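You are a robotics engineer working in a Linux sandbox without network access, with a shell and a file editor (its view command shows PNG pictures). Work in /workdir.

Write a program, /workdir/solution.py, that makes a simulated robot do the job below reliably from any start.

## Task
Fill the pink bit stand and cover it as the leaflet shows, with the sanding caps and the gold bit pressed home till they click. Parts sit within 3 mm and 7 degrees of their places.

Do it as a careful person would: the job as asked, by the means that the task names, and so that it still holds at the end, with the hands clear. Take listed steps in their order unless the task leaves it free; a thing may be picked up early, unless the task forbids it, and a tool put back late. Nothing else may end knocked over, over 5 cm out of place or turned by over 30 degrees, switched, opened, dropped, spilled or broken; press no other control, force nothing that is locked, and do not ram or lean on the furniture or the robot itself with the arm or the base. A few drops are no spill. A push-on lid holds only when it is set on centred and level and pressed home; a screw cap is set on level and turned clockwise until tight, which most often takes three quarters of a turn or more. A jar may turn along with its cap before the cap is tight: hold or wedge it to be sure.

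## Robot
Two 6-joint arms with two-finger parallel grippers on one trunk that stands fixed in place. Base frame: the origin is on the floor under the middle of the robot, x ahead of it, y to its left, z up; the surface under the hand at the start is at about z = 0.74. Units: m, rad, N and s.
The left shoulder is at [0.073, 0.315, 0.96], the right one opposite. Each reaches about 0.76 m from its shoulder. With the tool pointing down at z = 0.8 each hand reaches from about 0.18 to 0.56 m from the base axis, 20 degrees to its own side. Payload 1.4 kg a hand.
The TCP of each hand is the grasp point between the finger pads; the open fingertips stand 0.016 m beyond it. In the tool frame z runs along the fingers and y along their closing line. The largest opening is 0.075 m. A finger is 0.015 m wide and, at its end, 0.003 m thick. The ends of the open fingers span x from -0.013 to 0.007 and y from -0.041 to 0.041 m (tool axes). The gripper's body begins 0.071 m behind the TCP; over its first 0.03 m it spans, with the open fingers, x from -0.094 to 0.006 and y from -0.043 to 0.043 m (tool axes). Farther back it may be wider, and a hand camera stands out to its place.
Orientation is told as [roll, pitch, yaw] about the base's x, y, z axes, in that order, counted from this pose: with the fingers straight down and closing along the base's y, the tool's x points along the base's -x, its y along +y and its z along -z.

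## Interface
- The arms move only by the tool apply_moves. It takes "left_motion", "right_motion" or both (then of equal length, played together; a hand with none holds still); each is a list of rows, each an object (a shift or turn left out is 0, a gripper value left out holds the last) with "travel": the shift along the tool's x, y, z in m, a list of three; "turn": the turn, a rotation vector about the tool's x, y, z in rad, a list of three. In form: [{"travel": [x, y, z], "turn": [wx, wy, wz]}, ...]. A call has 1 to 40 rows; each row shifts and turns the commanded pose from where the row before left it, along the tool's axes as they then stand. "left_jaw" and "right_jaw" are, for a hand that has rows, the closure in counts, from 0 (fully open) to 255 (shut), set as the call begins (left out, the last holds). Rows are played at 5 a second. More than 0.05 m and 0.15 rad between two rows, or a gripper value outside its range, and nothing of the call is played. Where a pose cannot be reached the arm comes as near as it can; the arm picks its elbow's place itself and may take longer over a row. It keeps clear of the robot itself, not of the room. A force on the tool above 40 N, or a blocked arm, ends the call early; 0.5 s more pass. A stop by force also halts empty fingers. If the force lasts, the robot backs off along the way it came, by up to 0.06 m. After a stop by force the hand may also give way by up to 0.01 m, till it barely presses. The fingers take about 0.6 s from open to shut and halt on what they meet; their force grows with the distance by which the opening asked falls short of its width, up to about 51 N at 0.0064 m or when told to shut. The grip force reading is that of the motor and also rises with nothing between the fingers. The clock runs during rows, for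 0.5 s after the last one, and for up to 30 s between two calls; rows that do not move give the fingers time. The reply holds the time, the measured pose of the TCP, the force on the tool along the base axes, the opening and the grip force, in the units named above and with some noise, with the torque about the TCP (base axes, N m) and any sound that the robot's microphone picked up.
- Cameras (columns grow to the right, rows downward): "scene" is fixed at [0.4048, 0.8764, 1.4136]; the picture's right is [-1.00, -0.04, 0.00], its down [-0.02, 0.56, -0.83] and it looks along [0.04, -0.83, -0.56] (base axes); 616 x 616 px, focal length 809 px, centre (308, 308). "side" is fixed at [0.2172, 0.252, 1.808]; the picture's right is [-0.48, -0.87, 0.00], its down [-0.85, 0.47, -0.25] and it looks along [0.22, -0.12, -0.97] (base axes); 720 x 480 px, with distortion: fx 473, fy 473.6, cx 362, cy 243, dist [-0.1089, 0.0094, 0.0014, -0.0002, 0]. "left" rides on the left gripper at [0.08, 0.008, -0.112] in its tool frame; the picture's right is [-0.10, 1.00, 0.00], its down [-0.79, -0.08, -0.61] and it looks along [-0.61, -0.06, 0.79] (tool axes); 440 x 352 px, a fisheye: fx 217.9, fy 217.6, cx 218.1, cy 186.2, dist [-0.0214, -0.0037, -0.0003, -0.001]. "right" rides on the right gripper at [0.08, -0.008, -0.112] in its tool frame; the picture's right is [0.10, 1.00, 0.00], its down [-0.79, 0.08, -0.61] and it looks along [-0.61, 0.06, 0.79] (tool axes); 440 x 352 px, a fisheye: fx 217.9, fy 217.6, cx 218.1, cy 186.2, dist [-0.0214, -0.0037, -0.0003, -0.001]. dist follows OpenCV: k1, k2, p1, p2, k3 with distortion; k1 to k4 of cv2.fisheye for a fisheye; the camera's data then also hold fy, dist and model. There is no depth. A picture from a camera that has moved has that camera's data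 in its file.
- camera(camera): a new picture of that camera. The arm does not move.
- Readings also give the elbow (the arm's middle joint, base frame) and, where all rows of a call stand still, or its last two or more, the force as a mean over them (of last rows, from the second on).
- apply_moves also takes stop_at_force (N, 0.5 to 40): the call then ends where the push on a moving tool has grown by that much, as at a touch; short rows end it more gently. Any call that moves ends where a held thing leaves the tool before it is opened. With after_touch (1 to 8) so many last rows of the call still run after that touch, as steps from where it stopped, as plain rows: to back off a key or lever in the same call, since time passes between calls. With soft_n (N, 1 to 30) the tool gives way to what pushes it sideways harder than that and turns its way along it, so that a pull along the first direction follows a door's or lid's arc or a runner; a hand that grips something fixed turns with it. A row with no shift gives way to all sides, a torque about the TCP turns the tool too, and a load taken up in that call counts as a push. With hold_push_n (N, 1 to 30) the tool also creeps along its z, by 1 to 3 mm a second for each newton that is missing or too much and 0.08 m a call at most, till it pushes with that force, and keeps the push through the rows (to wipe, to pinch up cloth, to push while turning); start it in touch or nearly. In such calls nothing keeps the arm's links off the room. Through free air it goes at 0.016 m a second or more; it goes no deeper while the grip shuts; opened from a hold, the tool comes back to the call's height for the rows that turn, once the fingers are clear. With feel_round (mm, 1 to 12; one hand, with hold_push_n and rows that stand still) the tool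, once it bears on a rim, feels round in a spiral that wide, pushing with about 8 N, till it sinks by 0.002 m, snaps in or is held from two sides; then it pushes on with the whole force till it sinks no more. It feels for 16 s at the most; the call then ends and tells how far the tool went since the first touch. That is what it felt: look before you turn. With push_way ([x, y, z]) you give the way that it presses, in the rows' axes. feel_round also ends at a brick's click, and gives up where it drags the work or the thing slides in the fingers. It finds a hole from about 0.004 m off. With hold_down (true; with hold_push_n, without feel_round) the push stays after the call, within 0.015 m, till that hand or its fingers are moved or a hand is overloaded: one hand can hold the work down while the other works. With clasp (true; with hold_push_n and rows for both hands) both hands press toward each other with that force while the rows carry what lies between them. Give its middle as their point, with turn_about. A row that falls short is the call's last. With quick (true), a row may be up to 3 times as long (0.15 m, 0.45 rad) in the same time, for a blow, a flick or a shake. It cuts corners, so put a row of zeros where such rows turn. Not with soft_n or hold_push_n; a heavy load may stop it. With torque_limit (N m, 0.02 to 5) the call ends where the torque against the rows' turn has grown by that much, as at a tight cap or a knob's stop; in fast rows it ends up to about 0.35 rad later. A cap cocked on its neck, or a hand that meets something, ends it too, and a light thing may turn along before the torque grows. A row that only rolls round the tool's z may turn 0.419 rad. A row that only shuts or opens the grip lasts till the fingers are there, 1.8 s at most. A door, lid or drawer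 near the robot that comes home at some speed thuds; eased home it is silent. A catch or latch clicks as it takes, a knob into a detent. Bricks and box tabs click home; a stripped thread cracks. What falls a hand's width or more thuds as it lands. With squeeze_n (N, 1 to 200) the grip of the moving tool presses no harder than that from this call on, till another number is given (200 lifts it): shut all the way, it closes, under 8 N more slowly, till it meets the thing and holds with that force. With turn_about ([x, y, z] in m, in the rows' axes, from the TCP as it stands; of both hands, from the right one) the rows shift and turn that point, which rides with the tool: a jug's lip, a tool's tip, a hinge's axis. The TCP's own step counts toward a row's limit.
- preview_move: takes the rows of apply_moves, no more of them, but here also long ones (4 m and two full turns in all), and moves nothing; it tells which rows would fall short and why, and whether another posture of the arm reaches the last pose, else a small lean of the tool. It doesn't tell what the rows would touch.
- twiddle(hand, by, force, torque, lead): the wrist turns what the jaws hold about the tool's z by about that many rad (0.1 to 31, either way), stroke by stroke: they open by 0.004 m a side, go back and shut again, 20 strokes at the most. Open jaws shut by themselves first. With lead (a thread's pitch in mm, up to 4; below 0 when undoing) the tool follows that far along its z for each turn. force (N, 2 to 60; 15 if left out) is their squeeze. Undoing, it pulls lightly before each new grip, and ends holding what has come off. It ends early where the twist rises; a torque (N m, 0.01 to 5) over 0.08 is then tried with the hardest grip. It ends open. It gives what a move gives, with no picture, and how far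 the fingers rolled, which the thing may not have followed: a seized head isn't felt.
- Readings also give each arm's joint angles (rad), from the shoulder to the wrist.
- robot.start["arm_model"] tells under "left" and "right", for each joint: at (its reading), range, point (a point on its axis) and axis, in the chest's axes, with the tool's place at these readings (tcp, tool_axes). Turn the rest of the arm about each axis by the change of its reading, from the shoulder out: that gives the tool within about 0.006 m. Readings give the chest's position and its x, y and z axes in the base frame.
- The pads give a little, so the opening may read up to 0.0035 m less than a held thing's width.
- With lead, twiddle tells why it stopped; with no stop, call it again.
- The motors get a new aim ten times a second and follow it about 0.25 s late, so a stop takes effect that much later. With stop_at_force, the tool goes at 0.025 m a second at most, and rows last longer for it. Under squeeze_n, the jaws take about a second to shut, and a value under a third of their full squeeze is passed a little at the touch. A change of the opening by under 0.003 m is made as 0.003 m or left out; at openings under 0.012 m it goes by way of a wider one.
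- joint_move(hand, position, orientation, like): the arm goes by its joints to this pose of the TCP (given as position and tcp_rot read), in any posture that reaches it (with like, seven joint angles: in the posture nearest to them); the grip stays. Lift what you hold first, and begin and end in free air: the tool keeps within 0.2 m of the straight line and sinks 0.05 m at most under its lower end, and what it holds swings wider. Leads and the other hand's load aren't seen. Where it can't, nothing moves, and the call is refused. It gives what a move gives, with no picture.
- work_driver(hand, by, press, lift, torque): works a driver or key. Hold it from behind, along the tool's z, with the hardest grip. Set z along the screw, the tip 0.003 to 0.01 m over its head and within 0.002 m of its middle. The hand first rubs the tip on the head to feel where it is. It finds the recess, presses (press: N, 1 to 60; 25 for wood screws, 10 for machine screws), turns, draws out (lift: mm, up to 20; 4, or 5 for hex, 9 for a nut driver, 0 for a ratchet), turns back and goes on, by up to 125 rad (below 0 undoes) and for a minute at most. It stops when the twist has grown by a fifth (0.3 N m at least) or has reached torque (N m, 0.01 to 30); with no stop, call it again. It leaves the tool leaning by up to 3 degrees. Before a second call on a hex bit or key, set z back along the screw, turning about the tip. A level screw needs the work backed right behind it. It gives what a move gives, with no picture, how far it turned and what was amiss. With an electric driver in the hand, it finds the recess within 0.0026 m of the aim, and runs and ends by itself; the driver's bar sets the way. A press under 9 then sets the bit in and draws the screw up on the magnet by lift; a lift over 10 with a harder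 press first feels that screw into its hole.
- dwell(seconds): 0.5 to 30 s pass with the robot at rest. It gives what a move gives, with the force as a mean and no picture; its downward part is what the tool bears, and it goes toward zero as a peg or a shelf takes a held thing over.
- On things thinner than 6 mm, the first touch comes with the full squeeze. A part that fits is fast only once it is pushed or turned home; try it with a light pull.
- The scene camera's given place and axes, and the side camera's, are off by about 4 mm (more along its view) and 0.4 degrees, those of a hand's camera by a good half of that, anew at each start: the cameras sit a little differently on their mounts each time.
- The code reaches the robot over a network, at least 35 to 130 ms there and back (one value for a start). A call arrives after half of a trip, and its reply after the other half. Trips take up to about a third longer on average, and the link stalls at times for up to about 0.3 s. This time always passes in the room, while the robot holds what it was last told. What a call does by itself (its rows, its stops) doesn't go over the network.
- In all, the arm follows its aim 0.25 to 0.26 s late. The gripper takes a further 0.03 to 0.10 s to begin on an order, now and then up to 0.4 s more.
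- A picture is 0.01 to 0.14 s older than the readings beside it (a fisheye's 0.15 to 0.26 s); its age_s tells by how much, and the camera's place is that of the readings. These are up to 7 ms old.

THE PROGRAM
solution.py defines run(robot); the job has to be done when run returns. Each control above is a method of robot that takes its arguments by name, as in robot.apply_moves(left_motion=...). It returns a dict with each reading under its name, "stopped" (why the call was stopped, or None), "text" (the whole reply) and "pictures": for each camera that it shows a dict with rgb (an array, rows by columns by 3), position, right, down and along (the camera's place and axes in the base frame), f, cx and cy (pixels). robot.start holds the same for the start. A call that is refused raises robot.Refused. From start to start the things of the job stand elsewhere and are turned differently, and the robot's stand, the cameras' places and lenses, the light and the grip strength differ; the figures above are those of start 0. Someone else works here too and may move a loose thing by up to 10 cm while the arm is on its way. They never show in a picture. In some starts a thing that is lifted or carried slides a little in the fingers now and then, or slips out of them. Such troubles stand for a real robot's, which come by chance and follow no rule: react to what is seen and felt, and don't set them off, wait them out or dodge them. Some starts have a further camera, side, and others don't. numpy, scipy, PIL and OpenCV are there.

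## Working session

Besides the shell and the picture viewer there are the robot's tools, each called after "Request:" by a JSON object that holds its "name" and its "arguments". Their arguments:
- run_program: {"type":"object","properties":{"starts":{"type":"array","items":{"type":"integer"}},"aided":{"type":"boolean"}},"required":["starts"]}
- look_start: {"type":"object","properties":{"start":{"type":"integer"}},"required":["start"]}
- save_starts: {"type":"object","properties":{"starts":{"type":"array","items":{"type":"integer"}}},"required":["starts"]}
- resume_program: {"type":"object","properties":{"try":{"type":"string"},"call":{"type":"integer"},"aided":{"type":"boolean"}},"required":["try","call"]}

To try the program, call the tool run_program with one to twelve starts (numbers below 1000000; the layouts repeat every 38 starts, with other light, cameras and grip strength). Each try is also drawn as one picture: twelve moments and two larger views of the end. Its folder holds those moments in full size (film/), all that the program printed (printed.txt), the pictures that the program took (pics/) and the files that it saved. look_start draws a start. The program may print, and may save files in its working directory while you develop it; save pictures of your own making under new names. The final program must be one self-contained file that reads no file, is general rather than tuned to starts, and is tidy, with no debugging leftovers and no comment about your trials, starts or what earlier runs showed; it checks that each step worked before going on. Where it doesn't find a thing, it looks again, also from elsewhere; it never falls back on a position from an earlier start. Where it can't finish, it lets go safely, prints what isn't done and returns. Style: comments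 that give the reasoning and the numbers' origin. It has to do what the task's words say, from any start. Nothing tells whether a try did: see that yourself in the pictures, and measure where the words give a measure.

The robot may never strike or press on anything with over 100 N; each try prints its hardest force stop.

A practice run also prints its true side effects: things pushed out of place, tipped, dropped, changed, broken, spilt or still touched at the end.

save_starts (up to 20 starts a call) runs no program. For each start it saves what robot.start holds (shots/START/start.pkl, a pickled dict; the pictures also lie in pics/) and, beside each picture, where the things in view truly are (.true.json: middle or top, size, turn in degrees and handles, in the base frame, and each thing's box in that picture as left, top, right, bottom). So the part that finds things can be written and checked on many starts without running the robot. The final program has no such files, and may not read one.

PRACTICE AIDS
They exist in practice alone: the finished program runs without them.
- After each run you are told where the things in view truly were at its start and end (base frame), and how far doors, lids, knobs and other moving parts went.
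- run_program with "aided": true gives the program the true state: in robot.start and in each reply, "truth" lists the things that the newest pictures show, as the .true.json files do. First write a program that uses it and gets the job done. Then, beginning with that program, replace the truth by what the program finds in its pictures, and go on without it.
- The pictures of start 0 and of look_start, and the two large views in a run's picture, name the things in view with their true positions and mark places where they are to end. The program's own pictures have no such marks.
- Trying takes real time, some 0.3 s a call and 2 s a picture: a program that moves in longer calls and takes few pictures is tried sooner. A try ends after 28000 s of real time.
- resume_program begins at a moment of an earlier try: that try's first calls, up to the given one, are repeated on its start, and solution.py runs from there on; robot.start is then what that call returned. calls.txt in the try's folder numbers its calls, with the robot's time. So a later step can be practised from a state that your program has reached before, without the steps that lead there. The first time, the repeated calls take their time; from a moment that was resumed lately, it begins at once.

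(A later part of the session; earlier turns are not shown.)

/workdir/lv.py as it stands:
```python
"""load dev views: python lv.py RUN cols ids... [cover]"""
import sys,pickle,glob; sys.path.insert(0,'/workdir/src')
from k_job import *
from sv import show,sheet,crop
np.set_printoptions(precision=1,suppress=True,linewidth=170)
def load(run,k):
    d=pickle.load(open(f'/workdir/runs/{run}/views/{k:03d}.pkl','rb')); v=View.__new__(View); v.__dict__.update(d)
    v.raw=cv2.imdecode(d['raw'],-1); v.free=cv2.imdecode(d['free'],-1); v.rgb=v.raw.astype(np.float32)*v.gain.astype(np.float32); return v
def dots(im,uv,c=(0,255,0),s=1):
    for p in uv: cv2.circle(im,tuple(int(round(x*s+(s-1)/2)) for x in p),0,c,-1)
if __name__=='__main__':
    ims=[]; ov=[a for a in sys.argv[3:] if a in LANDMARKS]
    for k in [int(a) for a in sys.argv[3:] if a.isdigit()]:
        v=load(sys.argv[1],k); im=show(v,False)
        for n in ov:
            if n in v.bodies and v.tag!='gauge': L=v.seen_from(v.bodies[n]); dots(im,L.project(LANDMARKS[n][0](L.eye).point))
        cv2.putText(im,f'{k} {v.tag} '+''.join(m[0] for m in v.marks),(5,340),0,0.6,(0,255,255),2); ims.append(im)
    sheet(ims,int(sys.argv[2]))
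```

```bash
cd /workdir; for f in runs/04[5-8]_start*/log.txt runs/055_start*/log.txt; do grep -H -B3 "heard: thud" $f | grep -v "^--" | grep "thud" | cut -c1-170; done; OMP_NUM_THREADS=1 python lv.py 055_start2001 2 66 67 68 69
```

```text
runs/045_start12/log.txt:   << 117 ['heard: thud, thud, thud'] None
runs/045_start19/log.txt:   << 56 ['heard: thud, thud', 'stopped in row 8 (left hand): the held thing left the tool; the commanded pose is now the measured one'] stopped 
runs/045_start24/log.txt:   << 677 ['heard: thud, thud, thud'] None
runs/045_start25/log.txt:   << 1023 ['heard: thud'] None
runs/045_start25/log.txt:   << 1026 ['heard: thud'] None
runs/045_start3/log.txt:   << 93 ['heard: thud'] None
runs/045_start3/log.txt:   << 109 ['heard: thud, thud'] None
runs/046_start24/log.txt:   << 1371 ['heard: thud'] None
runs/046_start25/log.txt:   << 463 ['heard: thud, thud, thud'] None
runs/047_start1000/log.txt:   << 511 ['heard: thud, thud, thud', 'stopped in row 8 (left hand): the held thing left the tool; the commanded pose is now the measured one']
runs/048_start1145/log.txt:   << 1189 ['heard: thud, thud'] None
runs/048_start1150/log.txt:   << 908 ['heard: thud, thud', 'stopped in row 6 (left hand): the held thing left the tool; the commanded pose is now the measured one'] stopp
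runs/048_start1152/log.txt:   << 1020 ['heard: thud'] None
runs/048_start1154/log.txt:   << 767 ['heard: thud', 'stopped in row 6 (left hand): the held thing left the tool; the commanded pose is now the measured one'] stopped in 
runs/048_start1154/log.txt:   << 1241 ['heard: thud'] None
runs/055_start2001/log.txt:   << 62 ['heard: thud', 'stopped in row 13 (right hand): the held thing left the tool; the commanded pose is now the measured one'] stopped in
runs/055_start2004/log.txt:   << 458 ['heard: thud, thud, thud', 'stopped in row 9 (left hand): the held thing left the tool; the commanded pose is now the measured one']
runs/055_start2005/log.txt:   << 313 ['heard: thud', 'stopped in row 15 (left hand): the held thing left the tool; the commanded pose is now the measured one'] stopped in
```

View /workdir/view/a.png

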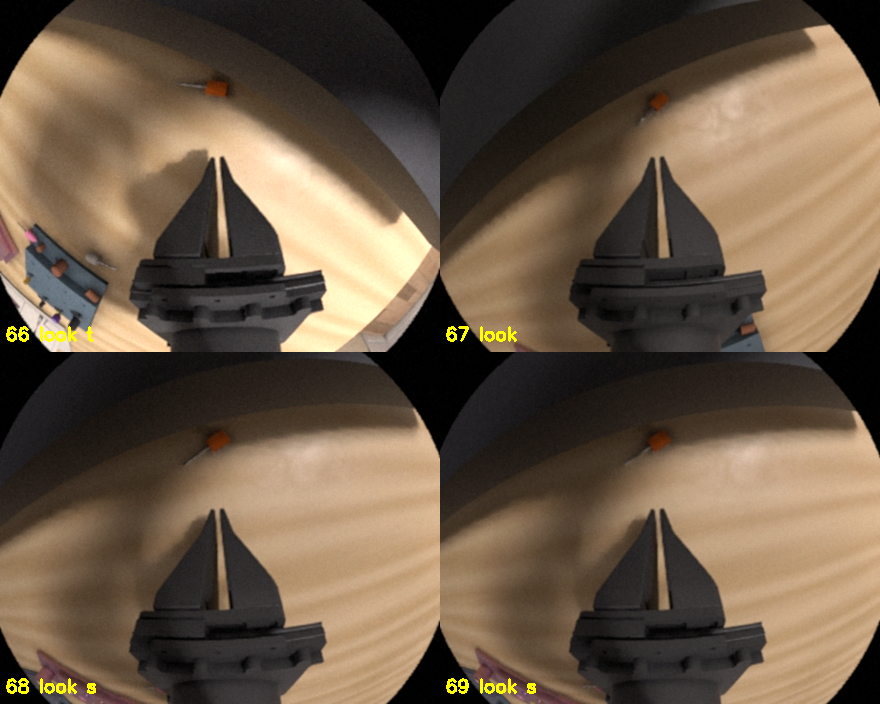

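```bash
cd /workdir; for r in 045_start19 047_start1000 048_start1150 048_start1154 055_start2004 055_start2005; do echo "#### $r"; grep -v "^  \[v" runs/$r/log.txt | grep -B7 -A9 "left the tool; the commanded pose is now the measured one'\]" | grep -v "shut\|miss\|tray share\|recheck" | cut -c1-150; done; grep -c "left the tool" runs/04[5-8]_*/printed.txt runs/055*/printed.txt | grep -v ":0"
```

```text
#### 045_start19
options [(np.float64(0.31), 'blue', True), (np.float64(0.41), 'blue', False), (np.float64(1.0), 'white', False)]
take blue left risk 0.31 slant 15 w 12.0 open 31 z [0.24, 0.08, -0.97] foot [ 6.7  0.  39.2] h [27.8]
width 10.7 planned 12.0
  gauge blue 0.93 foot shift [-0.1  0.   0.3] swing -1
goal risk 0.0 slant 14
   << 56 ['heard: thud, thud', 'stopped in row 8 (left hand): the held thing left the tool; the commanded pose is now the measured one'] stopped in ro
!!!!! SETBACK the left arm stopped: stopped in row 8 (left hand): the held thing left the tool; the commanded pose is now the measured one
===== orange 1 t 143.0
  fit orange m0.88 [583, 174, 746] [-0.19, 0.98, -0.01] err [-0.1  1.1  0.3] tilt 90
options [(np.float64(0.41), 'orange', True), (np.float64(0.44), 'orange', False)]
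take orange left risk 0.41 slant 60 w 12.0 open 25 z [0.01, -0.52, -0.85] foot [25.3  0.  28.3] h [1.1]
width 10.9 planned 12.0
  gauge orange 0.93 foot shift [-1.5 -0.   2.7] swing -1
#### 047_start1000
width 11.4 planned 12.0
draw t 152 ahead 0.0 drawn 0.0 F [0.7, -0.6, 0.7] pin 15.7 op 11.4 tilt 0.65 true [0.498, 0.233, 0.767] 4 ref [0.578, 0.26, 0.765]
draw t 160 ahead -0.2 drawn 2.1 F [1.0, -1.3, -4.6] pin 14.5 op 10.8 tilt 0.35 true [0.496, 0.233, 0.772] 3 ref [0.577, 0.255, 0.765]
   << 74 ['stopped in row 2 (left hand): the held thing left the tool; the commanded pose is now the measured one'] stopped in row 2 (left hand): the 
!!!!! SETBACK the left arm stopped: stopped in row 2 (left hand): the held thing left the tool; the commanded pose is now the measured one
!!!!! SETBACK the green has to be taken anew
===== orange 1 t 170.8
  fit orange m0.59 [581, 204, 745] [-0.88, -0.48, -0.03] err [-5.9 17.5 -0.4] tilt 90
  fit green m0.83 [499, 239, 779] [0.0, 0.0, 1.0] err [-2.5 -0.1 -1.6] tilt 2
  fit yellow m0.68 [558, 297, 779] [0.0, 0.0, 1.0] err [-3.7  1.3 -0.6] tilt 4
  fit pink m0.53 [621, 227, 746] [0.82, 0.56, -0.06] err [-1.5  0.2 -0.4] tilt 94
  fit white m0.75 [536, 335, 779] [0.0, 0.0, 1.0] err [-3.7 -0.1 -0.6] tilt 3
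  fit purple m0.79 [548, 264, 781] [0.0, 0.0, 1.0] err [-2.4 -1.5 -1.1] tilt 3
--
draw t 364 ahead -0.4 drawn 1.9 F [-1.3, 0.8, -6.6] pin 10.8 op 10.8 tilt 0.78 true [0.493, 0.238, 0.767] 3 ref [0.573, 0.241, 0.765]
draw t 372 ahead 0.4 drawn 2.0 F [-0.5, 0.5, -6.0] pin 12.0 op 10.8 tilt 0.38 true [0.493, 0.238, 0.767] 4 ref [0.573, 0.243, 0.766]
draw t 381 ahead 0.8 drawn 2.1 F [-1.5, 0.5, -4.3] pin 12.0 op 10.2 tilt 0.15 true [0.491, 0.24, 0.767] 4 ref [0.572, 0.244, 0.766]
draw t 389 ahead 0.9 drawn 3.2 F [-1.3, 0.5, -5.3] pin 11.8 op 10.2 tilt 0.24 true [0.491, 0.241, 0.767] 3 ref [0.57, 0.245, 0.766]
   << 177 ['stopped in row 11 (left hand): the held thing left the tool; the commanded pose is now the measured one'] stopped in row 11 (left hand): t
!!!!! SETBACK the left arm stopped: stopped in row 11 (left hand): the held thing left the tool; the commanded pose is now the measured one
!!!!! SETBACK the green has to be taken anew
===== orange 2 t 401.4
  fit blue m0.59 [635, 264, 747] [-0.54, -0.84, 0.05] err [-2.9 -0.9 -0.1] tilt 90
  fit green m0.79 [498, 239, 779] [0.0, 0.0, 1.0] err [-2.1  0.2 -0.4] tilt 1
  fit yellow m0.65 [565, 284, 779] [0.0, 0.0, 1.0] err [-2.9 -0.3 -0.4] tilt 0
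  fit pink m0.55 [617, 221, 746] [0.57, 0.82, -0.0] err [-2.2  1.5  0. ] tilt 90
  fit white m0.73 [551, 327, 779] [0.0, 0.0, 1.0] err [-2.8  0.3 -0.4] tilt 0
  fit purple m0.73 [550, 255, 782] [0.0, 0.0, 1.0] err [-2.6  0.1  0.1] tilt 0
--
width 10.8 planned 12.0
   tray lift [0.7 0.3 1.2]
  gauge yellow 0.88 foot shift [-1.5  0.  -0.2] swing -1
goal risk 0.0 slant 13
   << 511 ['heard: thud, thud, thud', 'stopped in row 8 (left hand): the held thing left the tool; the commanded pose is now the measured one'] stoppe
!!!!! SETBACK the left arm stopped: stopped in row 8 (left hand): the held thing left the tool; the commanded pose is now the measured one
===== white 1 t 1237.8
  fit white m0.76 [558, 312, 779] [0.0, 0.0, 1.0] err [-2.6 -0.  -0.5] tilt 0
options [(np.float64(0.01), 'white', True)]
take white left risk 0.01 slant 10 w 12.0 open 36 z [0.16, 0.05, -0.99] foot [ 3.1  0.  39.6] h [28.2]
--
seat medium cap 0.56 0.57 2.58 [ 0.4  0.2 -0.7] 2
===== small cap 1 t 2116.9
  fit small cap m0.32 [355, 114, 745] [0.02, 1.0, 0.02] err [-116.3  -63.9   -0. ] tilt 90
options [(np.float64(1.17), 'small cap', True), (np.float64(0.41), 'small cap', False)]
take small cap right risk 0.31 slant 107 w 9.6 open 33 z [-0.17, 0.22, -0.96] foot [14.4  0.   9.6] h [0.3]
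   << 1012 ['stopped in row 3 (right hand): the held thing left the tool; the commanded pose is now the measured one'] stopped in row 3 (right hand): 
!!!!! SETBACK the right arm stopped: stopped in row 3 (right hand): the held thing left the tool; the commanded pose is now the measured one
width 0.1 planned 9.6
!!!!! SETBACK the fingers did not close on the small cap
===== small cap 2 t 2159.4
  fit small cap m0.30 [359, 79, 780] [0.0, 0.0, 1.0] err [-111.7  -99.    34.5] tilt 90
options [(np.float64(0.07), 'small cap', True)]
take small cap left risk 0.07 slant -20 w 9.6 open 34 z [0.31, 0.11, -0.94] foot [-1.5  0.  20. ] h [35.5]
#### 048_start1150
draw t 1661 ahead 0.7 drawn 35.8 F [1.1, 0.3, -1.0] pin 14.6 op 10.3 tilt 0.27 true [0.503, 0.284, 0.799] 1 ref [0.438, 0.094, 0.766]
draw t 1670 ahead 0.8 drawn 37.8 F [-0.1, -0.4, -0.5] pin 13.7 op 10.3 tilt 0.43 true [0.504, 0.284, 0.801] 1 ref [0.438, 0.094, 0.766]
draw t 1678 ahead 0.4 drawn 41.0 F [0.5, -0.2, -2.0] pin 13.1 op 10.3 tilt 0.36 true [0.504, 0.284, 0.804] 1 ref [0.438, 0.094, 0.766]
  gauge purple 0.77 foot shift [-7.9  0.   5.4] swing -2
goal risk 0.01 slant 1
   << 908 ['heard: thud, thud', 'stopped in row 6 (left hand): the held thing left the tool; the commanded pose is now the measured one'] stopped in r
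!!!!! SETBACK the left arm stopped: stopped in row 6 (left hand): the held thing left the tool; the commanded pose is now the measured one
===== red 1 t 1708.1
  fit red m0.66 [462, 226, 778] [0.0, 0.0, 1.0] err [-0.5  1.8 -1.1] tilt 2
  fit gold m0.67 [493, 194, 778] [0.0, 0.0, 1.0] 
options [(np.float64(0.01), 'red', True)]
take red left risk 0.01 slant 10 w 13.0 open 32 z [0.18, -0.02, -0.98] foot [ 3.7  0.  38.8] h [27.3]
#### 048_start1154
width 8.9 planned 9.6
  gauge small cap 0.86 foot shift [-0.9  0.   3.4] swing -2
goal risk 0.0 slant 52
   << 767 ['heard: thud', 'stopped in row 6 (left hand): the held thing left the tool; the commanded pose is now the measured one'] stopped in row 6 (
!!!!! SETBACK the left arm stopped: stopped in row 6 (left hand): the held thing left the tool; the commanded pose is now the measured one
===== large cap 1 t 1535.9
  fit large cap m0.65 [429, 249, 748] [-0.49, -0.87, -0.0] 
options [(np.float64(0.07), 'large cap', True)]
take large cap left risk 0.07 slant 53 w 15.6 open 27 z [0.3, 0.52, -0.8] foot [12.7  0.  21.5] h [2.8]
#### 055_start2004
draw t 1073 ahead 0.6 drawn 35.0 F [1.0, -0.5, -1.2] pin 14.5 op 10.7 tilt 0.98 true [0.465, 0.163, 0.805] 1 ref [0.526, 0.185, 0.765]
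draw t 1081 ahead 0.5 drawn 38.3 F [1.5, -0.6, -0.8] pin 14.3 op 10.7 tilt 0.76 true [0.465, 0.163, 0.809] 1 ref [0.526, 0.185, 0.765]
draw t 1090 ahead 0.5 drawn 41.0 F [2.7, -0.8, -1.2] pin 13.3 op 10.7 tilt 0.84 true [0.466, 0.162, 0.811] 1 ref [0.526, 0.185, 0.765]
  gauge pink 0.91 foot shift [ 1.4  0.  -1.7] swing 0
goal risk 0.0 slant 2
   << 458 ['heard: thud, thud, thud', 'stopped in row 9 (left hand): the held thing left the tool; the commanded pose is now the measured one'] stoppe
!!!!! SETBACK the left arm stopped: stopped in row 9 (left hand): the held thing left the tool; the commanded pose is now the measured one
===== yellow 2 t 1119.3
  fit yellow m0.67 [351, 398, 747] [0.12, 0.99, 0.08] err [-2.2 -0.2 -0.3] tilt 90
options [(np.float64(0.05), 'yellow', True)]
take yellow left risk 0.05 slant 49 w 12.0 open 28 z [-0.07, -0.59, -0.8] foot [24.2  0.  33.4] h [1.7]
--
  gauge large mandrel 0.67 foot shift [-2.2 -0.   0.9] swing -2
goal risk 0.0 slant 58
rough stand [0.434, -0.053, 0.74]
poke [-0.8  0.2] [-1.3  0.4] [-0.1  1. ] depth 3.5 lag 2.2 push 4.3 
poke [-0.5 -0.3] [ 0.1 -0.7] [4.6 0.4] depth 3.8 lag 4.6 push 6.2 
poke [-1.3 -0.3] [-1.5 -0.7] [ 4.  -0.5] depth 2.5 lag 5.9 push 5.5 
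poke [-0.5  0.2] [-0.6  0.1] [2.1 0.1] depth 4.2 lag 4.2 push 4.1 
   << 823 ['stopped in row 2 (right hand): the held thing left the tool; the commanded pose is now the measured one'] stopped in row 2 (right hand): t
!!!!! SETBACK the right arm stopped: stopped in row 2 (right hand): the held thing left the tool; the commanded pose is now the measured one
===== large mandrel 1 t 1757.4
  fit medium mandrel m0.41 [548, 161, 744] [-0.05, 0.99, -0.1] err [ 52.4 161.4  -0.8] tilt 94
  fit large mandrel m0.82 [597, 118, 746] [-0.06, 1.0, -0.02] err [-0.2  1.  -1.4] tilt 93
options [(np.float64(0.09), 'large mandrel', True)]
take large mandrel left risk 0.09 slant 62 w 12.4 open 27 z [0.01, -0.5, -0.87] foot [33.   0.  30.2] h [1.3]
#### 055_start2005
take pink left risk 0.05 slant 121 w 12.0 open 29 z [0.47, -0.14, -0.87] foot [27.1  0.  -2.6] h [1.]
width 10.6 planned 12.0
lay pink left risk 0.06 slant 121 w 12.0 open 18 z [0.26, -0.45, -0.86] foot [27.1  0.  -2.6] h [1.6]
   << 313 ['heard: thud', 'stopped in row 15 (left hand): the held thing left the tool; the commanded pose is now the measured one'] stopped in row 15
!!!!! SETBACK the left arm stopped: stopped in row 15 (left hand): the held thing left the tool; the commanded pose is now the measured one
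===== pink 2 t 581.9
  fit pink m0.76 [275, -56, 746] [0.57, -0.82, 0.02] err [ 3.1 -0.2 -0. ] tilt 90
  fit pink m0.77 [276, -56, 746] [0.57, -0.82, 0.04] err [ 3.8 -0.3 -0.1] tilt 90
options [(np.float64(0.06), 'pink', True)]
take pink right risk 0.06 slant 51 w 12.0 open 30 z [-0.34, 0.49, -0.8] foot [22.2  0.  30.5] h [1.6]
runs/045_start12/printed.txt:1
runs/045_start19/printed.txt:1
runs/045_start23/printed.txt:1
runs/045_start24/printed.txt:2
runs/047_start1000/printed.txt:4
runs/047_start1001/printed.txt:1
runs/047_start29/printed.txt:1
runs/048_start1140/printed.txt:5
runs/048_start1143/printed.txt:2
runs/048_start1150/printed.txt:1
runs/048_start1152/printed.txt:2
runs/048_start1153/printed.txt:1
runs/048_start1154/printed.txt:1
runs/055_start2001/printed.txt:1
runs/055_start2004/printed.txt:2
runs/055_start2005/printed.txt:1
runs/055_start2011/printed.txt:5
```

```bash
cd /workdir; cat body1.py body2.py body3.py | head -120; cat src/b_arm.py
```

```text
from lv import *
import re,collections
R=pickle.load(open('runs/029_start1/prev.pkl','rb'))
print(collections.Counter(re.sub(r'[-\d.]+','#',r)[:150] for M,r in R).most_common(5))
P=np.array([M for M,r in R]); body=np.array(['body' in r for M,r in R]); ok=np.array(['short' not in r for M,r in R]); print(body.sum(),ok.sum())
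arm=Arm('left'); B=arm_balls(arm,arm.read_angles(P))
pts=carry_all(P,hand_points(0.075))
m=body|ok
from scipy.optimize import differential_evolution
def dist(g):
    box=Box((-1,-g[1],0),(g[0],g[1],g[2])); col=Box((-1,-g[4],0),(g[3],g[4],2))
    return np.minimum(*[(b.distance(B[m][...,:3])-B[m][...,3]).min(1) for b in (box,col)])
def cost(g):
    d=dist(g); return np.sum(np.where(body[m],np.clip(d/0.005+1,0,3),np.clip(-d/0.005+1,0,3)))
r=differential_evolution(cost,[(0,.3),(0,.7),(.7,1),(0,.25),(0,.4)],seed=1,maxiter=60,tol=1e-3); np.set_printoptions(precision=3); print(r.x,r.fun)
d=dist(r.x); print('body',np.percentile(d[body[m]],[50,90,97,100]),'ok',np.percentile(d[ok[m]],[0,1,3,10]))
import matplotlib
from lv import *
from scipy.spatial import cKDTree
R=pickle.load(open('runs/029_start1/prev.pkl','rb'))
P=np.array([M for M,r in R]); body=np.array(['body' in r for M,r in R]); ok=np.array(['short' not in r for M,r in R])
pts=carry_all(P,hand_points(0.075)); F=pts[ok].reshape(-1,3); tree=cKDTree(F)
d=tree.query(pts[body])[0]; far=pts[body][np.arange(body.sum()),d.argmax(1)]; dm=d.max(1)
print(np.percentile(dm,[10,50,90])*1000, np.bincount(d.argmax(1)//1>=120))
ims=[]
for a,b,sel in ((0,2,lambda p:p[:,1]<0.15),(0,2,lambda p:p[:,1]>=0.15),(0,1,lambda p:p[:,2]<0.9),(0,1,lambda p:p[:,2]>=0.9)):
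    im=np.full((500,400,3),255,np.uint8); o={0:-0.05,1:-0.3,2:0.7}; s={0:900,1:550 ,2:900}
    def px(p): return (int((p[a]-o[a])*s[a]),499-int((p[b]-o[b])*s[b]))
    for v in np.arange(-0.3,1.3,0.1):
        q=np.array([v]*3); cv2.line(im,(px(q)[0],0),(px(q)[0],499),(220,220,220)); cv2.line(im,(0,px(q)[1]),(399,px(q)[1]),(220,220,220)); cv2.putText(im,'%.1f'%v,(px(q)[0],495),0,0.35,0); cv2.putText(im,'%.1f'%v,(0,px(q)[1]),0,0.35,0)
    for p in F[sel(F)]: cv2.circle(im,px(p),0,(0,160,0),-1)
    for p in far[sel(far)]: cv2.circle(im,px(p),2,(0,0,255),-1)
    ims.append(im)
sheet(ims,4)
from lv import *
R=pickle.load(open('runs/029_start1/prev.pkl','rb'))
P=np.array([M for M,r in R]); body=np.array(['body' in r for M,r in R]); ok=np.array(['short' not in r for M,r in R]); last=np.array(['no clear posture' in r for M,r in R])
for X,Z,X2 in [(0.18,0.87,0.11),(0.19,0.88,0.125),(0.2,0.89,0.135),(0.21,0.9,0.15)]:
    room=Room([Box((-1,-0.46,0),(X,0.46,Z)),Box((-1,-0.42,0),(X2,0.42,1.3))]); c=room.clearance(P,0.075)
    print(X,'body&last outside',(c[body&last]>0).sum(),'of',(body&last).sum(),'body other',(c[body&~last]>0).sum(),'ok inside',(c[ok]<0).sum())
arm=Arm('left')
for M,cc in zip(P[body&last&(c>-0.015)],c[body&last&(c>-0.015)]): print((M[:3,3]*1000).round(),M[:3,2].round(1),M[:3,0].round(1),(cc*1000).round(),arm.read_angles(M))
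from a_base import *


# ---------------------------------------------------------------- the arms
# Lengths and ranges are those of robot.start["arm_model"]. Both arms are built alike: a turn about
# the upright, three pitch joints, a yaw joint and a roll, whose axis passes 44 mm beside the TCP.

SHOULDER = {"left": np.array([0.06, 0.3, 0.96]), "right": np.array([0.06, -0.3, 0.96])}
UPPER_ARM, FOREARM, FOREARM_RISE, WRIST, HAND, HAND_OFFSET = 0.264, 0.245, 0.06, 0.074, 0.1663, 0.044
JOINT_AXES = (2, 1, 1, 1, 2, 0)
ELBOW_KINK = np.arctan2(FOREARM_RISE, FOREARM)
LOW_LIMIT = np.array([-2.0, -1.536, ELBOW_KINK + 0.2 - np.pi / 2, -1.536, -1.536, -2.06])
HIGH_LIMIT = np.array([2.0, 1.75, 1.48, 1.536, 1.536, 2.06])       # any lower, the upper arm would meet the plinth


def spin(axis, angles):
    """Frames turned about one of their own axes, for an array of angles."""
    M = np.zeros(np.shape(angles) + (4, 4))
    a, b = (axis + 1) % 3, (axis + 2) % 3
    M[..., axis, axis] = M[..., 3, 3] = 1
    M[..., a, a] = M[..., b, b] = np.cos(angles)
    M[..., b, a] = np.sin(angles)
    M[..., a, b] = -M[..., b, a]
    return M


def twist_slopes(M, point):
    """Shift of a point and turn (world axes) for each of the six small motions of frame M."""
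    R = M[:3, :3]
    return np.block([[R, cross(R.T, point - M[:3, 3]).T], [np.zeros((3, 3)), R]])


class Arm:
    """Kinematics of one arm, as its motors read it and as it truly is. The difference is a small
    motion ahead of each joint, one at the TCP and one at the camera's mount."""

    def __init__(self, hand):
        self.shoulder = SHOULDER[hand]
        steps = (self.shoulder, (0.02, 0, 0), (0, 0, UPPER_ARM), (FOREARM, 0, FOREARM_RISE), (WRIST, 0, 0), (0, 0, 0))
        self.links = [frame(None, p) for p in steps] + [frame(rot(EY * np.pi / 2), (HAND, 0, -HAND_OFFSET))]
        self.mount = np.eye(4)             # the camera in the tool's frame, as it is given
        self.set_errors(np.zeros(48))

    def set_errors(self, x):
        small = [nudge(v) for v in x.reshape(8, 6)]
        self.true_links = [link @ e for link, e in zip(self.links, small)]
        self.true_mount = self.mount @ small[7]

    def chain(self, q, links):
        """The frames ahead of the six joints, then the tool's. q may hold many postures."""
        frames = [links[0]]
        for i, axis in enumerate(JOINT_AXES):
            frames.append(frames[-1] @ spin(axis, q[..., i]) @ links[i + 1])
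        return frames

    def read_pose(self, q):
        return self.chain(q, self.links)[-1]

    def pose(self, q):
        return self.chain(q, self.true_links)[-1]

    def read_angles(self, M):
        """The posture (elbow up) in which the motors read the pose M."""
        x, z = M[..., :3, 0], M[..., :3, 2]
        w = M[..., :3, 3] - HAND * z - HAND_OFFSET * x - self.shoulder
        base = np.arctan2(w[..., 1], w[..., 0])
        R = spin(2, -base)[..., :3, :3] @ M[..., :3, :3]
        pitch = np.arctan2(-R[..., 2, 2], R[..., 0, 2])
        yaw = np.arcsin(np.clip(R[..., 1, 2], -1, 1))
        R = (spin(2, -yaw) @ spin(1, -pitch))[..., :3, :3] @ R
        roll = np.arctan2(R[..., 1, 0], -R[..., 2, 0])
        out = np.hypot(w[..., 0], w[..., 1]) - 0.02 - WRIST * np.cos(pitch)
        up = w[..., 2] + WRIST * np.sin(pitch)
        fore = np.hypot(FOREARM, FOREARM_RISE)
        bend = np.arccos(np.clip((out * out + up * up - UPPER_ARM ** 2 - fore ** 2) / (2 * UPPER_ARM * fore), -1, 1))
        lean = np.arctan2(out, up) - np.arctan2(fore * np.sin(bend), UPPER_ARM + fore * np.cos(bend))
        elbow = bend + ELBOW_KINK - np.pi / 2
        return np.stack([base, lean, elbow, pitch - lean - elbow, yaw, roll], -1)

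    def angles(self, M, passes=4):
        """The posture in which the tool truly has the pose M; each pass gains a digit."""
        q = self.read_angles(M)
        for _ in range(passes):
            q = self.read_angles(self.read_pose(q) @ np.linalg.inv(self.pose(q)) @ M)
        return q


def leeway(q):
    """Least distance of a posture from the joints' limits; negative if it is out of reach."""
    return np.minimum(q - LOW_LIMIT, HIGH_LIMIT - q).min(-1)


def limited(q, present):
    """Postures held within the limits. A joint that has sagged beyond its own is not jerked back. What
    the elbow cannot stretch is shared by its neighbours, so that the hand falls short and does not dip."""
    low, high = np.minimum(LOW_LIMIT + 0.01, present), np.maximum(HIGH_LIMIT - 0.01, present)
    return np.clip(q + np.maximum(low[2] - q[..., 2:3], 0) * (0, -0.5, 1, -0.5, 0, 0), low, high)


def reading_pose(reply, hand):
    roll, pitch, yaw = reply[hand + "_tcp_rot"]
    return frame(rot(UP * yaw) @ rot(EY * pitch) @ rot(EX * roll) @ DOWN_POSE, reply[hand + "_position"])


# ---------------------------------------------------------------- the shape of a hand
# From the robot's data and from pictures that one hand took of the other. A finger is a wedge:
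# straight on the camera's side, flaring on the other, and thicker toward its root.

TIP, FINGER_EDGE, WIDE_OPEN = 0.016, 0.0065, 0.075
FINGER_Z = np.array([-0.071, -0.052, -0.046, -0.033, -0.012, 0.004, TIP])
FINGER_FLARE = np.array([-0.094, -0.094, -0.072, -0.050, -0.030, -0.016, -0.003])
FINGER_THICK = np.array([0.030, 0.027, 0.023, 0.0165, 0.0075, 0.0046, 0.0025])
HAND_BOXES = [Box((-0.094, -0.050, -0.100), (0.007, 0.050, -0.062)),      # body
              Box((-0.076, -0.032, -0.200), (-0.012, 0.032, -0.100)),     # motor and roll joint
              Box((-0.012, -0.010, -0.130), (0.070, 0.010, -0.112)),      # camera's boom
              Box((0.070, -0.020, -0.137), (0.102, 0.020, -0.103))]       # camera
# A rougher cover of the same, to keep the two arms apart: x, y, z and radius.
HAND_BALLS = np.array([(-3, 0, 0, 20), (-15, 0, -28, 35), (-15, 25, -70, 42), (-15, -25, -70, 42), (-70, 25, -72, 42),
                       (-70, -25, -72, 42), (-44, 0, -125, 48), (-44, 0, -170, 50), (30, 0, -121, 25),
                       (86, 0, -120, 31)]) * MM


def within_pad(p):
    """How far points (tool frame) lie inside the fingers' side view; 0.7 is the cosine of the flare."""
    x, z = p[..., 0], p[..., 2]
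    return np.minimum(np.minimum(FINGER_EDGE - x, TIP - z), 0.7 * (x - np.interp(z, FINGER_Z, FINGER_FLARE)))


def finger_distance(p, opening):
    """Signed distance of points (tool frame) from the nearer finger."""
    y, z = np.abs(p[..., 1]) - opening / 2, p[..., 2]
    a = np.maximum(-within_pad(p), FINGER_Z[0] - z)
    b = np.maximum(-y, 0.95 * (y - np.interp(z, FINGER_Z, FINGER_THICK)))
    return np.hypot(np.maximum(a, 0), np.maximum(b, 0)) + np.minimum(np.maximum(a, b), 0)


def hand_distance(p, opening):
    d = finger_distance(p, opening)
    behind = p[..., 2] < -0.02
    d[behind] = np.min([d[behind]] + [box.distance(p[behind]) for box in HAND_BOXES], 0)
    return d


def shut_hand():
    """Points on the edges of a shut hand, dense at the fingertips, and how each moves as it opens."""
    rows = []
    for z in (TIP, 0.012, 0.007, 0.001, -0.005, -0.012, -0.022, -0.033, -0.046, -0.052):
        flare, thick = np.interp(z, FINGER_Z, FINGER_FLARE), np.interp(z, FINGER_Z, FINGER_THICK)
        rows += [(x, side * y, z, side / 2) for x in np.linspace(flare, FINGER_EDGE, 3)
                 for y in (0, thick) for side in (-1, 1)]
    for box in HAND_BOXES:
        xs, ys, zs = np.linspace(box.low, box.high, 3).T
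        rows += [(x, y, z, 0) for x in xs for y in ys for z in zs]
    rows = np.array(rows)
    return rows[:, :3], rows[:, 3:] * EY


SHUT_HAND, HAND_SPREAD = shut_hand()


def hand_points(opening):
    return SHUT_HAND + np.asarray(opening)[..., None, None] * HAND_SPREAD
```

```bash
cd /workdir; grep -v "^  \[v\|tray share\|  fit " runs/055_start2011/log.txt | sed -n '6,230p' | cut -c1-170
```

```text
===== blue 1 t 87.8
options [(np.float64(0.01), 'blue', True)]
take blue left risk 0.01 slant 0 w 12.0 open 28 z [0.0, -0.01, -1.0] foot [-1.5  0.  37.9] h [27.2]
pin 0.32 [-37.2 -78.6 -15.4] [ 0.6  0.5 -0.6]
  press [ 1.2  0.3 -3.5] 1.9 0
  press [ 1.5  2.6 -4.6] 3.5 0
  press [ 1.6  3.6 -4.4] 0.9 0
  press [ 2.   2.6 -4.7] 1.3 0
  press [ 1.9  1.9 -5. ] 2.3 0
  press [ 1.1  1.8 -6. ] 3.6 0
  press [ 1.4  1.7 -6.5] 6.2 0
  press [ 1.1  1.8 -7.2] 9.1 0
  press [ 1.6  2.1 -7.6] 9.4 0
  press [ 2.1  1.9 -8.4] 9.8 0
  press [ 1.7  2.5 -9. ] 10.2 0
  press [  0.6   2.5 -10.1] 9.4 0
  press [  0.9   2.2 -10.9] 11.2 0
  press [  1.4   1.5 -11.4] 12.8 0
  press [  0.8   1.  -12.1] 12.9 0
  press [  1.4   1.4 -13.2] 21.2 0
recheck 0.7 1.0 [ 0.8 -1.6  0. ] ['tray']
miss [ 0.1  0.4 -0.5] push 1.7
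  shut 6 11.8 7.6 [2.1, 1.9, -0.1] t 162.9
  shut 200 10.5 59.0 [5.0, 2.5, 0.2] t 164.4
width 10.5 planned 12.0
draw t 164 ahead 0.0 drawn 0.0 F [5.0, 2.5, 0.2] pin 16.7 op 10.5 tilt 0.57 true [0.521, 0.343, 0.77] 0 ref [0.522, 0.272, 0.766]
draw t 173 ahead 0.1 drawn 0.6 F [3.4, 1.1, -2.0] pin 16.7 op 10.3 tilt 0.85 true [0.521, 0.343, 0.77] 0 ref [0.522, 0.272, 0.766]
draw t 181 ahead 1.8 drawn 0.8 F [3.3, 1.4, -3.5] pin 17.5 op 10.3 tilt 1.39 true [0.521, 0.343, 0.772] 1 ref [0.522, 0.272, 0.766]
draw t 190 ahead 0.7 drawn 4.5 F [0.8, -1.0, -2.4] pin 16.8 op 11.0 tilt 0.44 true [0.517, 0.339, 0.771] 1 ref [0.517, 0.266, 0.766]
draw t 198 ahead 2.4 drawn 6.6 F [2.3, 1.1, -4.4] pin 17.9 op 10.7 tilt 1.87 true [0.524, 0.339, 0.775] 7 ref [0.516, 0.268, 0.767]
draw t 207 ahead 6.7 drawn 4.7 F [2.0, 1.5, -2.7] pin 16.8 op 9.7 tilt 3.39 true [0.525, 0.338, 0.779] 8 ref [0.515, 0.267, 0.768]
   << 92 ['stopped in row 12 (left hand): the held thing left the tool; the commanded pose is now the measured one'] stopped in row 12 (left hand): the held thing left th
!!!!! SETBACK the left arm stopped: stopped in row 12 (left hand): the held thing left the tool; the commanded pose is now the measured one
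!!!!! SETBACK the blue has to be taken anew
===== orange 1 t 220.3
options [(np.float64(0.94), 'orange', True), (np.float64(0.31), 'orange', False), (np.float64(0.48), 'green', False)]
take orange left risk 0.21 slant -102 w 12.0 open 22 z [-0.15, 0.28, -0.95] foot [-30.1   0.    7.9] h [0.4]
recheck 0.62 0.83 [ 0.4 -0.4  0. ] ['tray']
miss [-1.   0.1 -0.1] push 0.8
  shut 6 11.0 6.8 [7.8, -2.2, 1.4] t 291.4
  shut 200 11.0 59.3 [-6.2, 0.2, 1.0] t 292.9
width 11.0 planned 12.0
lay orange left risk 0.05 slant -102 w 12.0 open 18 z [0.04, 0.21, -0.98] foot [-30.1   0.    7.9] h [4.6]
  shut 200 0.1 45.5 [-0.2, -0.2, -1.2] t 308.4
===== blue 2 t 308.4
options [(np.float64(0.01), 'blue', True)]
take blue left risk 0.01 slant 0 w 12.0 open 30 z [-0.0, 0.0, -1.0] foot [-1.8  0.  37.8] h [27.2]
pin 0.29 [-46.2 -66.9 -14.9] [ 0.2  0.8 -0.6]
  press [ 0.3  0.2 -3.1] 1.3 0
  press [ 1.9  1.6 -3.4] 2.6 0
  press [ 2.1  2.8 -4.2] 2.7 0
  press [ 2.   3.4 -4.2] 1.5 0
  press [ 2.1  2.6 -4.5] 2.0 0
  press [ 0.7  2.9 -5. ] 2.8 0
  press [ 1.4  1.7 -5.4] 3.7 0
  press [ 1.   1.9 -6.4] 4.5 0
  press [ 1.   1.8 -7. ] 7.1 0
  press [ 1.2  1.3 -7.9] 8.8 0
  press [ 1.4  1.8 -8.7] 12.0 0
  press [ 1.1  1.7 -9.6] 12.2 0
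  press [  1.4   1.8 -10.5] 11.6 0
  press [  1.8   1.8 -11. ] 13.2 0
  press [  1.7   1.8 -11.3] 11.4 0
  press [  1.6   1.5 -11.8] 12.0 0
  press [  1.5   2.1 -12.6] 15.6 0
  press [  1.7   1.8 -12.8] 15.6 0
  press [  0.5   2.  -13.2] 12.8 0
  press [  1.3   1.8 -13.8] 15.3 0
  press [ -0.1   1.1 -16.6] 17.4 0
recheck 0.61 1.0 [-0.  -0.4  0. ] ['tray']
miss [-0.2  0.2  0.1] push -0.2
  shut 6 12.0 6.1 [-0.7, 0.7, -0.1] t 379.4
  shut 200 10.5 59.5 [7.0, 2.0, 0.1] t 380.9
width 10.5 planned 12.0
draw t 381 ahead 0.0 drawn 0.0 F [7.0, 2.0, 0.1] pin 15.7 op 10.5 tilt 0.58 true [0.533, 0.341, 0.77] 3 ref [0.523, 0.27, 0.765]
draw t 389 ahead 0.0 drawn 0.4 F [3.8, 2.2, -0.7] pin 16.4 op 10.5 tilt 0.64 true [0.533, 0.341, 0.77] 3 ref [0.523, 0.27, 0.765]
draw t 398 ahead -0.6 drawn 1.5 F [-1.3, 0.8, -1.6] pin 15.7 op 10.5 tilt 0.42 true [0.533, 0.341, 0.77] 3 ref [0.523, 0.27, 0.765]
draw t 406 ahead -0.0 drawn 1.8 F [3.8, 1.5, -2.9] pin 15.3 op 10.5 tilt 0.66 true [0.533, 0.341, 0.771] 3 ref [0.523, 0.27, 0.765]
draw t 415 ahead 0.3 drawn 1.9 F [0.9, 0.5, -3.0] pin 16.1 op 10.5 tilt 0.72 true [0.532, 0.342, 0.771] 2 ref [0.523, 0.27, 0.766]
draw t 423 ahead 0.3 drawn 2.6 F [4.9, 1.8, -4.4] pin 15.8 op 10.5 tilt 0.71 true [0.532, 0.342, 0.772] 2 ref [0.523, 0.27, 0.765]
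draw t 432 ahead 0.1 drawn 4.2 F [2.9, 3.3, -3.3] pin 16.0 op 10.5 tilt 0.67 true [0.53, 0.345, 0.772] 0 ref [0.522, 0.27, 0.765]
draw t 440 ahead -0.3 drawn 6.9 F [4.5, 3.5, -4.1] pin 16.5 op 10.5 tilt 0.82 true [0.539, 0.343, 0.773] 2 ref [0.521, 0.268, 0.765]
draw t 448 ahead 0.5 drawn 7.6 F [5.5, 3.7, -4.0] pin 15.8 op 10.5 tilt 0.91 true [0.541, 0.345, 0.773] 1 ref [0.522, 0.27, 0.766]
draw t 457 ahead -0.9 drawn 12.7 F [3.2, 3.1, -1.2] pin 15.4 op 10.7 tilt 0.83 true [0.539, 0.345, 0.774] 3 ref [0.52, 0.27, 0.765]
draw t 465 ahead -2.3 drawn 18.7 F [0.0, 1.4, 4.1] pin 14.5 op 10.3 tilt 0.86 true [0.539, 0.345, 0.775] 9 ref [0.52, 0.27, 0.765]
draw t 474 ahead -2.0 drawn 19.7 F [1.6, 2.1, 3.7] pin 15.1 op 10.3 tilt 0.88 true [0.537, 0.347, 0.775] 12 ref [0.519, 0.27, 0.765]
draw t 482 ahead -2.4 drawn 21.5 F [1.3, 0.6, 2.9] pin 14.3 op 10.0 tilt 0.95 true [0.536, 0.347, 0.775] 12 ref [0.519, 0.27, 0.765]
draw t 490 ahead -2.6 drawn 23.9 F [0.9, 2.1, 5.0] pin 14.6 op 9.2 tilt 0.97 true [0.536, 0.347, 0.776] 12 ref [0.519, 0.27, 0.765]
   << 213 ['stopped in row 12 (left hand): the held thing left the tool; the commanded pose is now the measured one'] stopped in row 12 (left hand): the held thing left t
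!!!!! SETBACK the left arm stopped: stopped in row 12 (left hand): the held thing left the tool; the commanded pose is now the measured one
!!!!! SETBACK the blue has to be taken anew
===== orange 2 t 504.4
options [(np.float64(0.06), 'orange', True)]
take orange left risk 0.06 slant 53 w 12.0 open 27 z [-0.11, -0.59, -0.8] foot [25.2  0.  31.6] h [1.4]
recheck 0.67 1.0 [-0.4  0.4  0. ] ['stand', 'tray']
miss [-0.1 -0.2 -0.3] push 3.0
  shut 6 11.2 7.1 [-0.1, -0.3, 0.2] t 581.2
  shut 200 10.5 59.1 [0.0, 0.1, 0.1] t 582.8
width 10.5 planned 12.0
  aim off right 26 3.7
  gauge orange 0.88 foot shift [-0.5  0.   1.3] swing 0
goal risk 0.0 slant 53
poke [-0.5  0. ] [-0.5  0.3] [-0.1  0.4] depth 10.2 lag 0.8 push 2.0 
seat orange 0.74 0.64 2.58 [-0.2  0.5 -1.8] 1
===== green 1 t 618.3
options [(np.float64(0.09), 'green', True)]
take green left risk 0.09 slant 60 w 12.0 open 25 z [0.08, 0.5, -0.86] foot [24.7  0.  27.4] h [1.8]
recheck 0.66 1.0 [-0.  -0.4  0. ] ['tray']
miss [ 0.4 -0.6  0.2] push -1.3
  shut 6 11.2 5.9 [-5.0, 1.9, 1.0] t 645.7
  shut 200 10.7 58.4 [6.4, -2.3, 0.1] t 647.2
width 10.7 planned 12.0
  aim off right 27 3.5
  gauge green 0.92 foot shift [-2.  0.  4.] swing 0
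goal risk 0.0 slant 60
poke [-0.4  0.1] [-0.2  0.7] [1.5 0.9] depth 4.4 lag 3.9 push 10.8 
poke [-0.6 -0.1] [-1.1  0.4] [-0.4 -1.4] depth 9.7 lag 1.3 push 1.2 
seat green 0.75 0.64 2.62 [ 0.9  0.5 -1.8] 2
===== blue 3 t 694.0
options [(np.float64(0.02), 'blue', True)]
take blue left risk 0.02 slant 11 w 12.0 open 32 z [-0.01, 0.23, -0.97] foot [ 3.5  0.  37.5] h [25.9]
pin 0.31 [-60.1 -57.7 -17. ] [ 0.4  0.7 -0.5]
  aim off right 27 3.5
  press [-0.5  0.1 -4.8] 1.4 0
  press [ 0.9  1.9 -5.5] 3.4 0
  press [ 1.8  2.3 -5.2] 4.4 0
  press [ 1.   2.6 -5.5] 0.8 0
  press [ 0.8  1.8 -5.9] 0.9 0
  press [ 0.5  1.4 -6.9] 5.6 0
  press [ 0.6  2.4 -6.8] 4.9 0
  press [ 1.7  1.3 -7.6] 7.5 0
  press [ 1.1  1.5 -8. ] 6.9 0
  press [ 1.7  1.9 -8.7] 9.6 0
  press [ 0.5  2.1 -9. ] 8.0 0
  press [ 0.5  1.7 -9.7] 8.9 0
  press [  0.8   2.  -10.5] 11.8 0
  press [  1.7   1.1 -11.3] 11.7 0
  press [  0.7   1.6 -11.7] 11.8 0
  press [  0.9   1.3 -12. ] 13.6 0
  press [  0.9   1.2 -12.2] 11.8 0
  press [  0.3   1.8 -13. ] 16.0 0
  press [  0.6   1.4 -13.1] 12.1 0
  press [  1.    1.4 -13.3] 15.1 0
  press [  0.    0.1 -15.8] 13.3 0
  press [  1.2   1.4 -14.6] 18.1 0
recheck 0.06 1.0 [0.8 0.8 0. ] ['tray']
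!!!!! SETBACK the blue is no longer where it was
===== blue 4 t 758.5
options [(np.float64(0.04), 'blue', True)]
take blue left risk 0.04 slant 7 w 12.0 open 36 z [-0.0, 0.32, -0.95] foot [ 1.8  0.  37.8] h [23.7]
pin 0.35 [-97.2 -29.9 -11.7] [ 0.3  0.8 -0.5]
  aim off right 28 3.6
  press [ 0.2 -0.3 -4. ] 1.7 0
  press [ 1.4  1.9 -4.7] 3.9 0
  press [ 0.7  2.  -4.8] 1.5 0
  press [ 0.6  1.9 -5.3] 4.1 0
  press [ 1.3  1.3 -5.7] 4.0 0
  press [ 1.1  1.9 -5.9] 4.6 0
  press [ 0.9  1.2 -6.4] 5.3 0
  press [ 1.   1.5 -6.9] 7.0 0
  press [ 0.6  1.4 -7. ] 5.7 0
  press [ 0.1  2.  -7.6] 9.9 0
  press [ 0.1  1.8 -8.2] 9.2 0
  press [ 0.4  0.6 -8.2] 9.7 0
  press [ 1.4  0.8 -9.1] 7.9 0
  press [  0.2   1.6 -10.5] 10.1 0
  press [  1.    1.  -10.7] 9.7 0
  press [ -0.3   1.7 -11.2] 10.5 0
  press [  0.2   0.6 -12.3] 15.0 0
  press [ -0.3   1.6 -13.4] 21.3 0
recheck 0.58 1.0 [0.8 2.  0. ] ['tray']
miss [-0.   0.2  0.6] push 0.9
  shut 6 13.5 8.8 [3.0, -0.9, -0.7] t 866.2
  shut 200 11.5 55.7 [-1.8, -1.5, 1.1] t 867.7
width 11.5 planned 12.0
draw t 868 ahead 0.0 drawn -0.0 F [-1.8, -1.5, 1.1] pin 18.3 op 11.5 tilt 0.62 true [0.549, 0.356, 0.765] 46 ref [0.503, 0.31, 0.766]
   << 422 ['stopped in row 25 (left hand): the held thing left the tool; the commanded pose is now the measured one'] stopped in row 25 (left hand): the held thing left t
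!!!!! SETBACK the left arm stopped: stopped in row 25 (left hand): the held thing left the tool; the commanded pose is now the measured one
!!!!! SETBACK the blue has to be taken anew
===== blue 5 t 884.7
options [(np.float64(0.18), 'blue', True), (np.float64(0.26), 'blue', False)]
take blue left risk 0.18 slant -26 w 12.0 open 30 z [-0.0, -0.0, -1.0] foot [-13.    0.   36.1] h [22.1]
pin 0.43 [-97.2 -15.3  -7.6] [ 0.3  0.8 -0.5]
  aim off right 22 2.5
  press [-0.   0.  -3.2] 2.0 0
  press [ 1.2  1.  -4.4] 5.4 0
  press [ 0.9  2.2 -4. ] 3.5 0
  press [ 1.4  1.  -4.9] 8.2 0
  press [ 1.3  2.7 -4.8] 4.9 0
  press [ 1.1  2.1 -4.7] 4.0 0
  press [ 0.4  1.3 -5.1] 3.6 0
  press [ 1.   1.4 -5. ] 2.6 0
  press [ 0.1  1.  -5.6] 5.8 0
  press [ 1.4  1.5 -6.5] 8.8 0
  press [ 0.5  1.2 -6.6] 8.1 0
  press [ 0.3  1.2 -7.8] 12.6 0
  press [ 0.6  1.9 -8.8] 15.5 0
  press [ 0.7  0.5 -9.8] 15.4 0
  press [  1.1   1.1 -11.1] 21.3 0
recheck 0.02 1.0 [-0.  -0.4  0. ] ['tray']
!!!!! SETBACK the blue is no longer where it was
===== blue 6 t 992.6
options [(inf, 'blue', True), (np.float64(0.15), 'blue', False)]
take blue left risk 0.05 slant -97 w 2.4 open 26 z [0.47, -0.48, -0.74] foot [-8.1  0.   8.1] h [27.1]
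recheck 0.43 1.0 [-0.4 -0.   0. ] ['tray']
miss [-0.1  0.5  0.3] push 1.5
  shut 6 0.1 33.8 [-2.2, 0.1, 0.0] t 1066.4
  shut 200 0.1 33.6 [-0.6, -1.0, 0.5] t 1068.0
width 0.1 planned 2.4
!!!!! SETBACK the fingers did not close on the blue
===== blue 7 t 1070.6
poor blue 0.4
poor blue 0.4
poor blue 0.4
poor blue 0.39
  aim off right 21 2.3
options [(np.float64(0.07), 'blue', True)]
take blue left risk 0.07 slant 23 w 12.0 open 29 z [0.32, 0.59, -0.74] foot [ 8.7  0.  39.3] h [13.1]
recheck 0.67 1.0 [-0.4 -0.   0. ] ['tray']
miss [ 0.8 -0.4  0.1] push 1.0
  shut 6 12.0 5.3 [0.7, -0.1, -0.1] t 1443.1
  shut 200 11.0 59.2 [0.5, -1.9, 1.7] t 1444.6
width 11.0 planned 12.0
   << 685 ['stopped in row 4 (left hand): the held thing left the tool; the commanded pose is now the measured one'] stopped in row 4 (left hand): the held thing left the
!!!!! SETBACK the left arm stopped: stopped in row 4 (left hand): the held thing left the tool; the commanded pose is now the measured one
```

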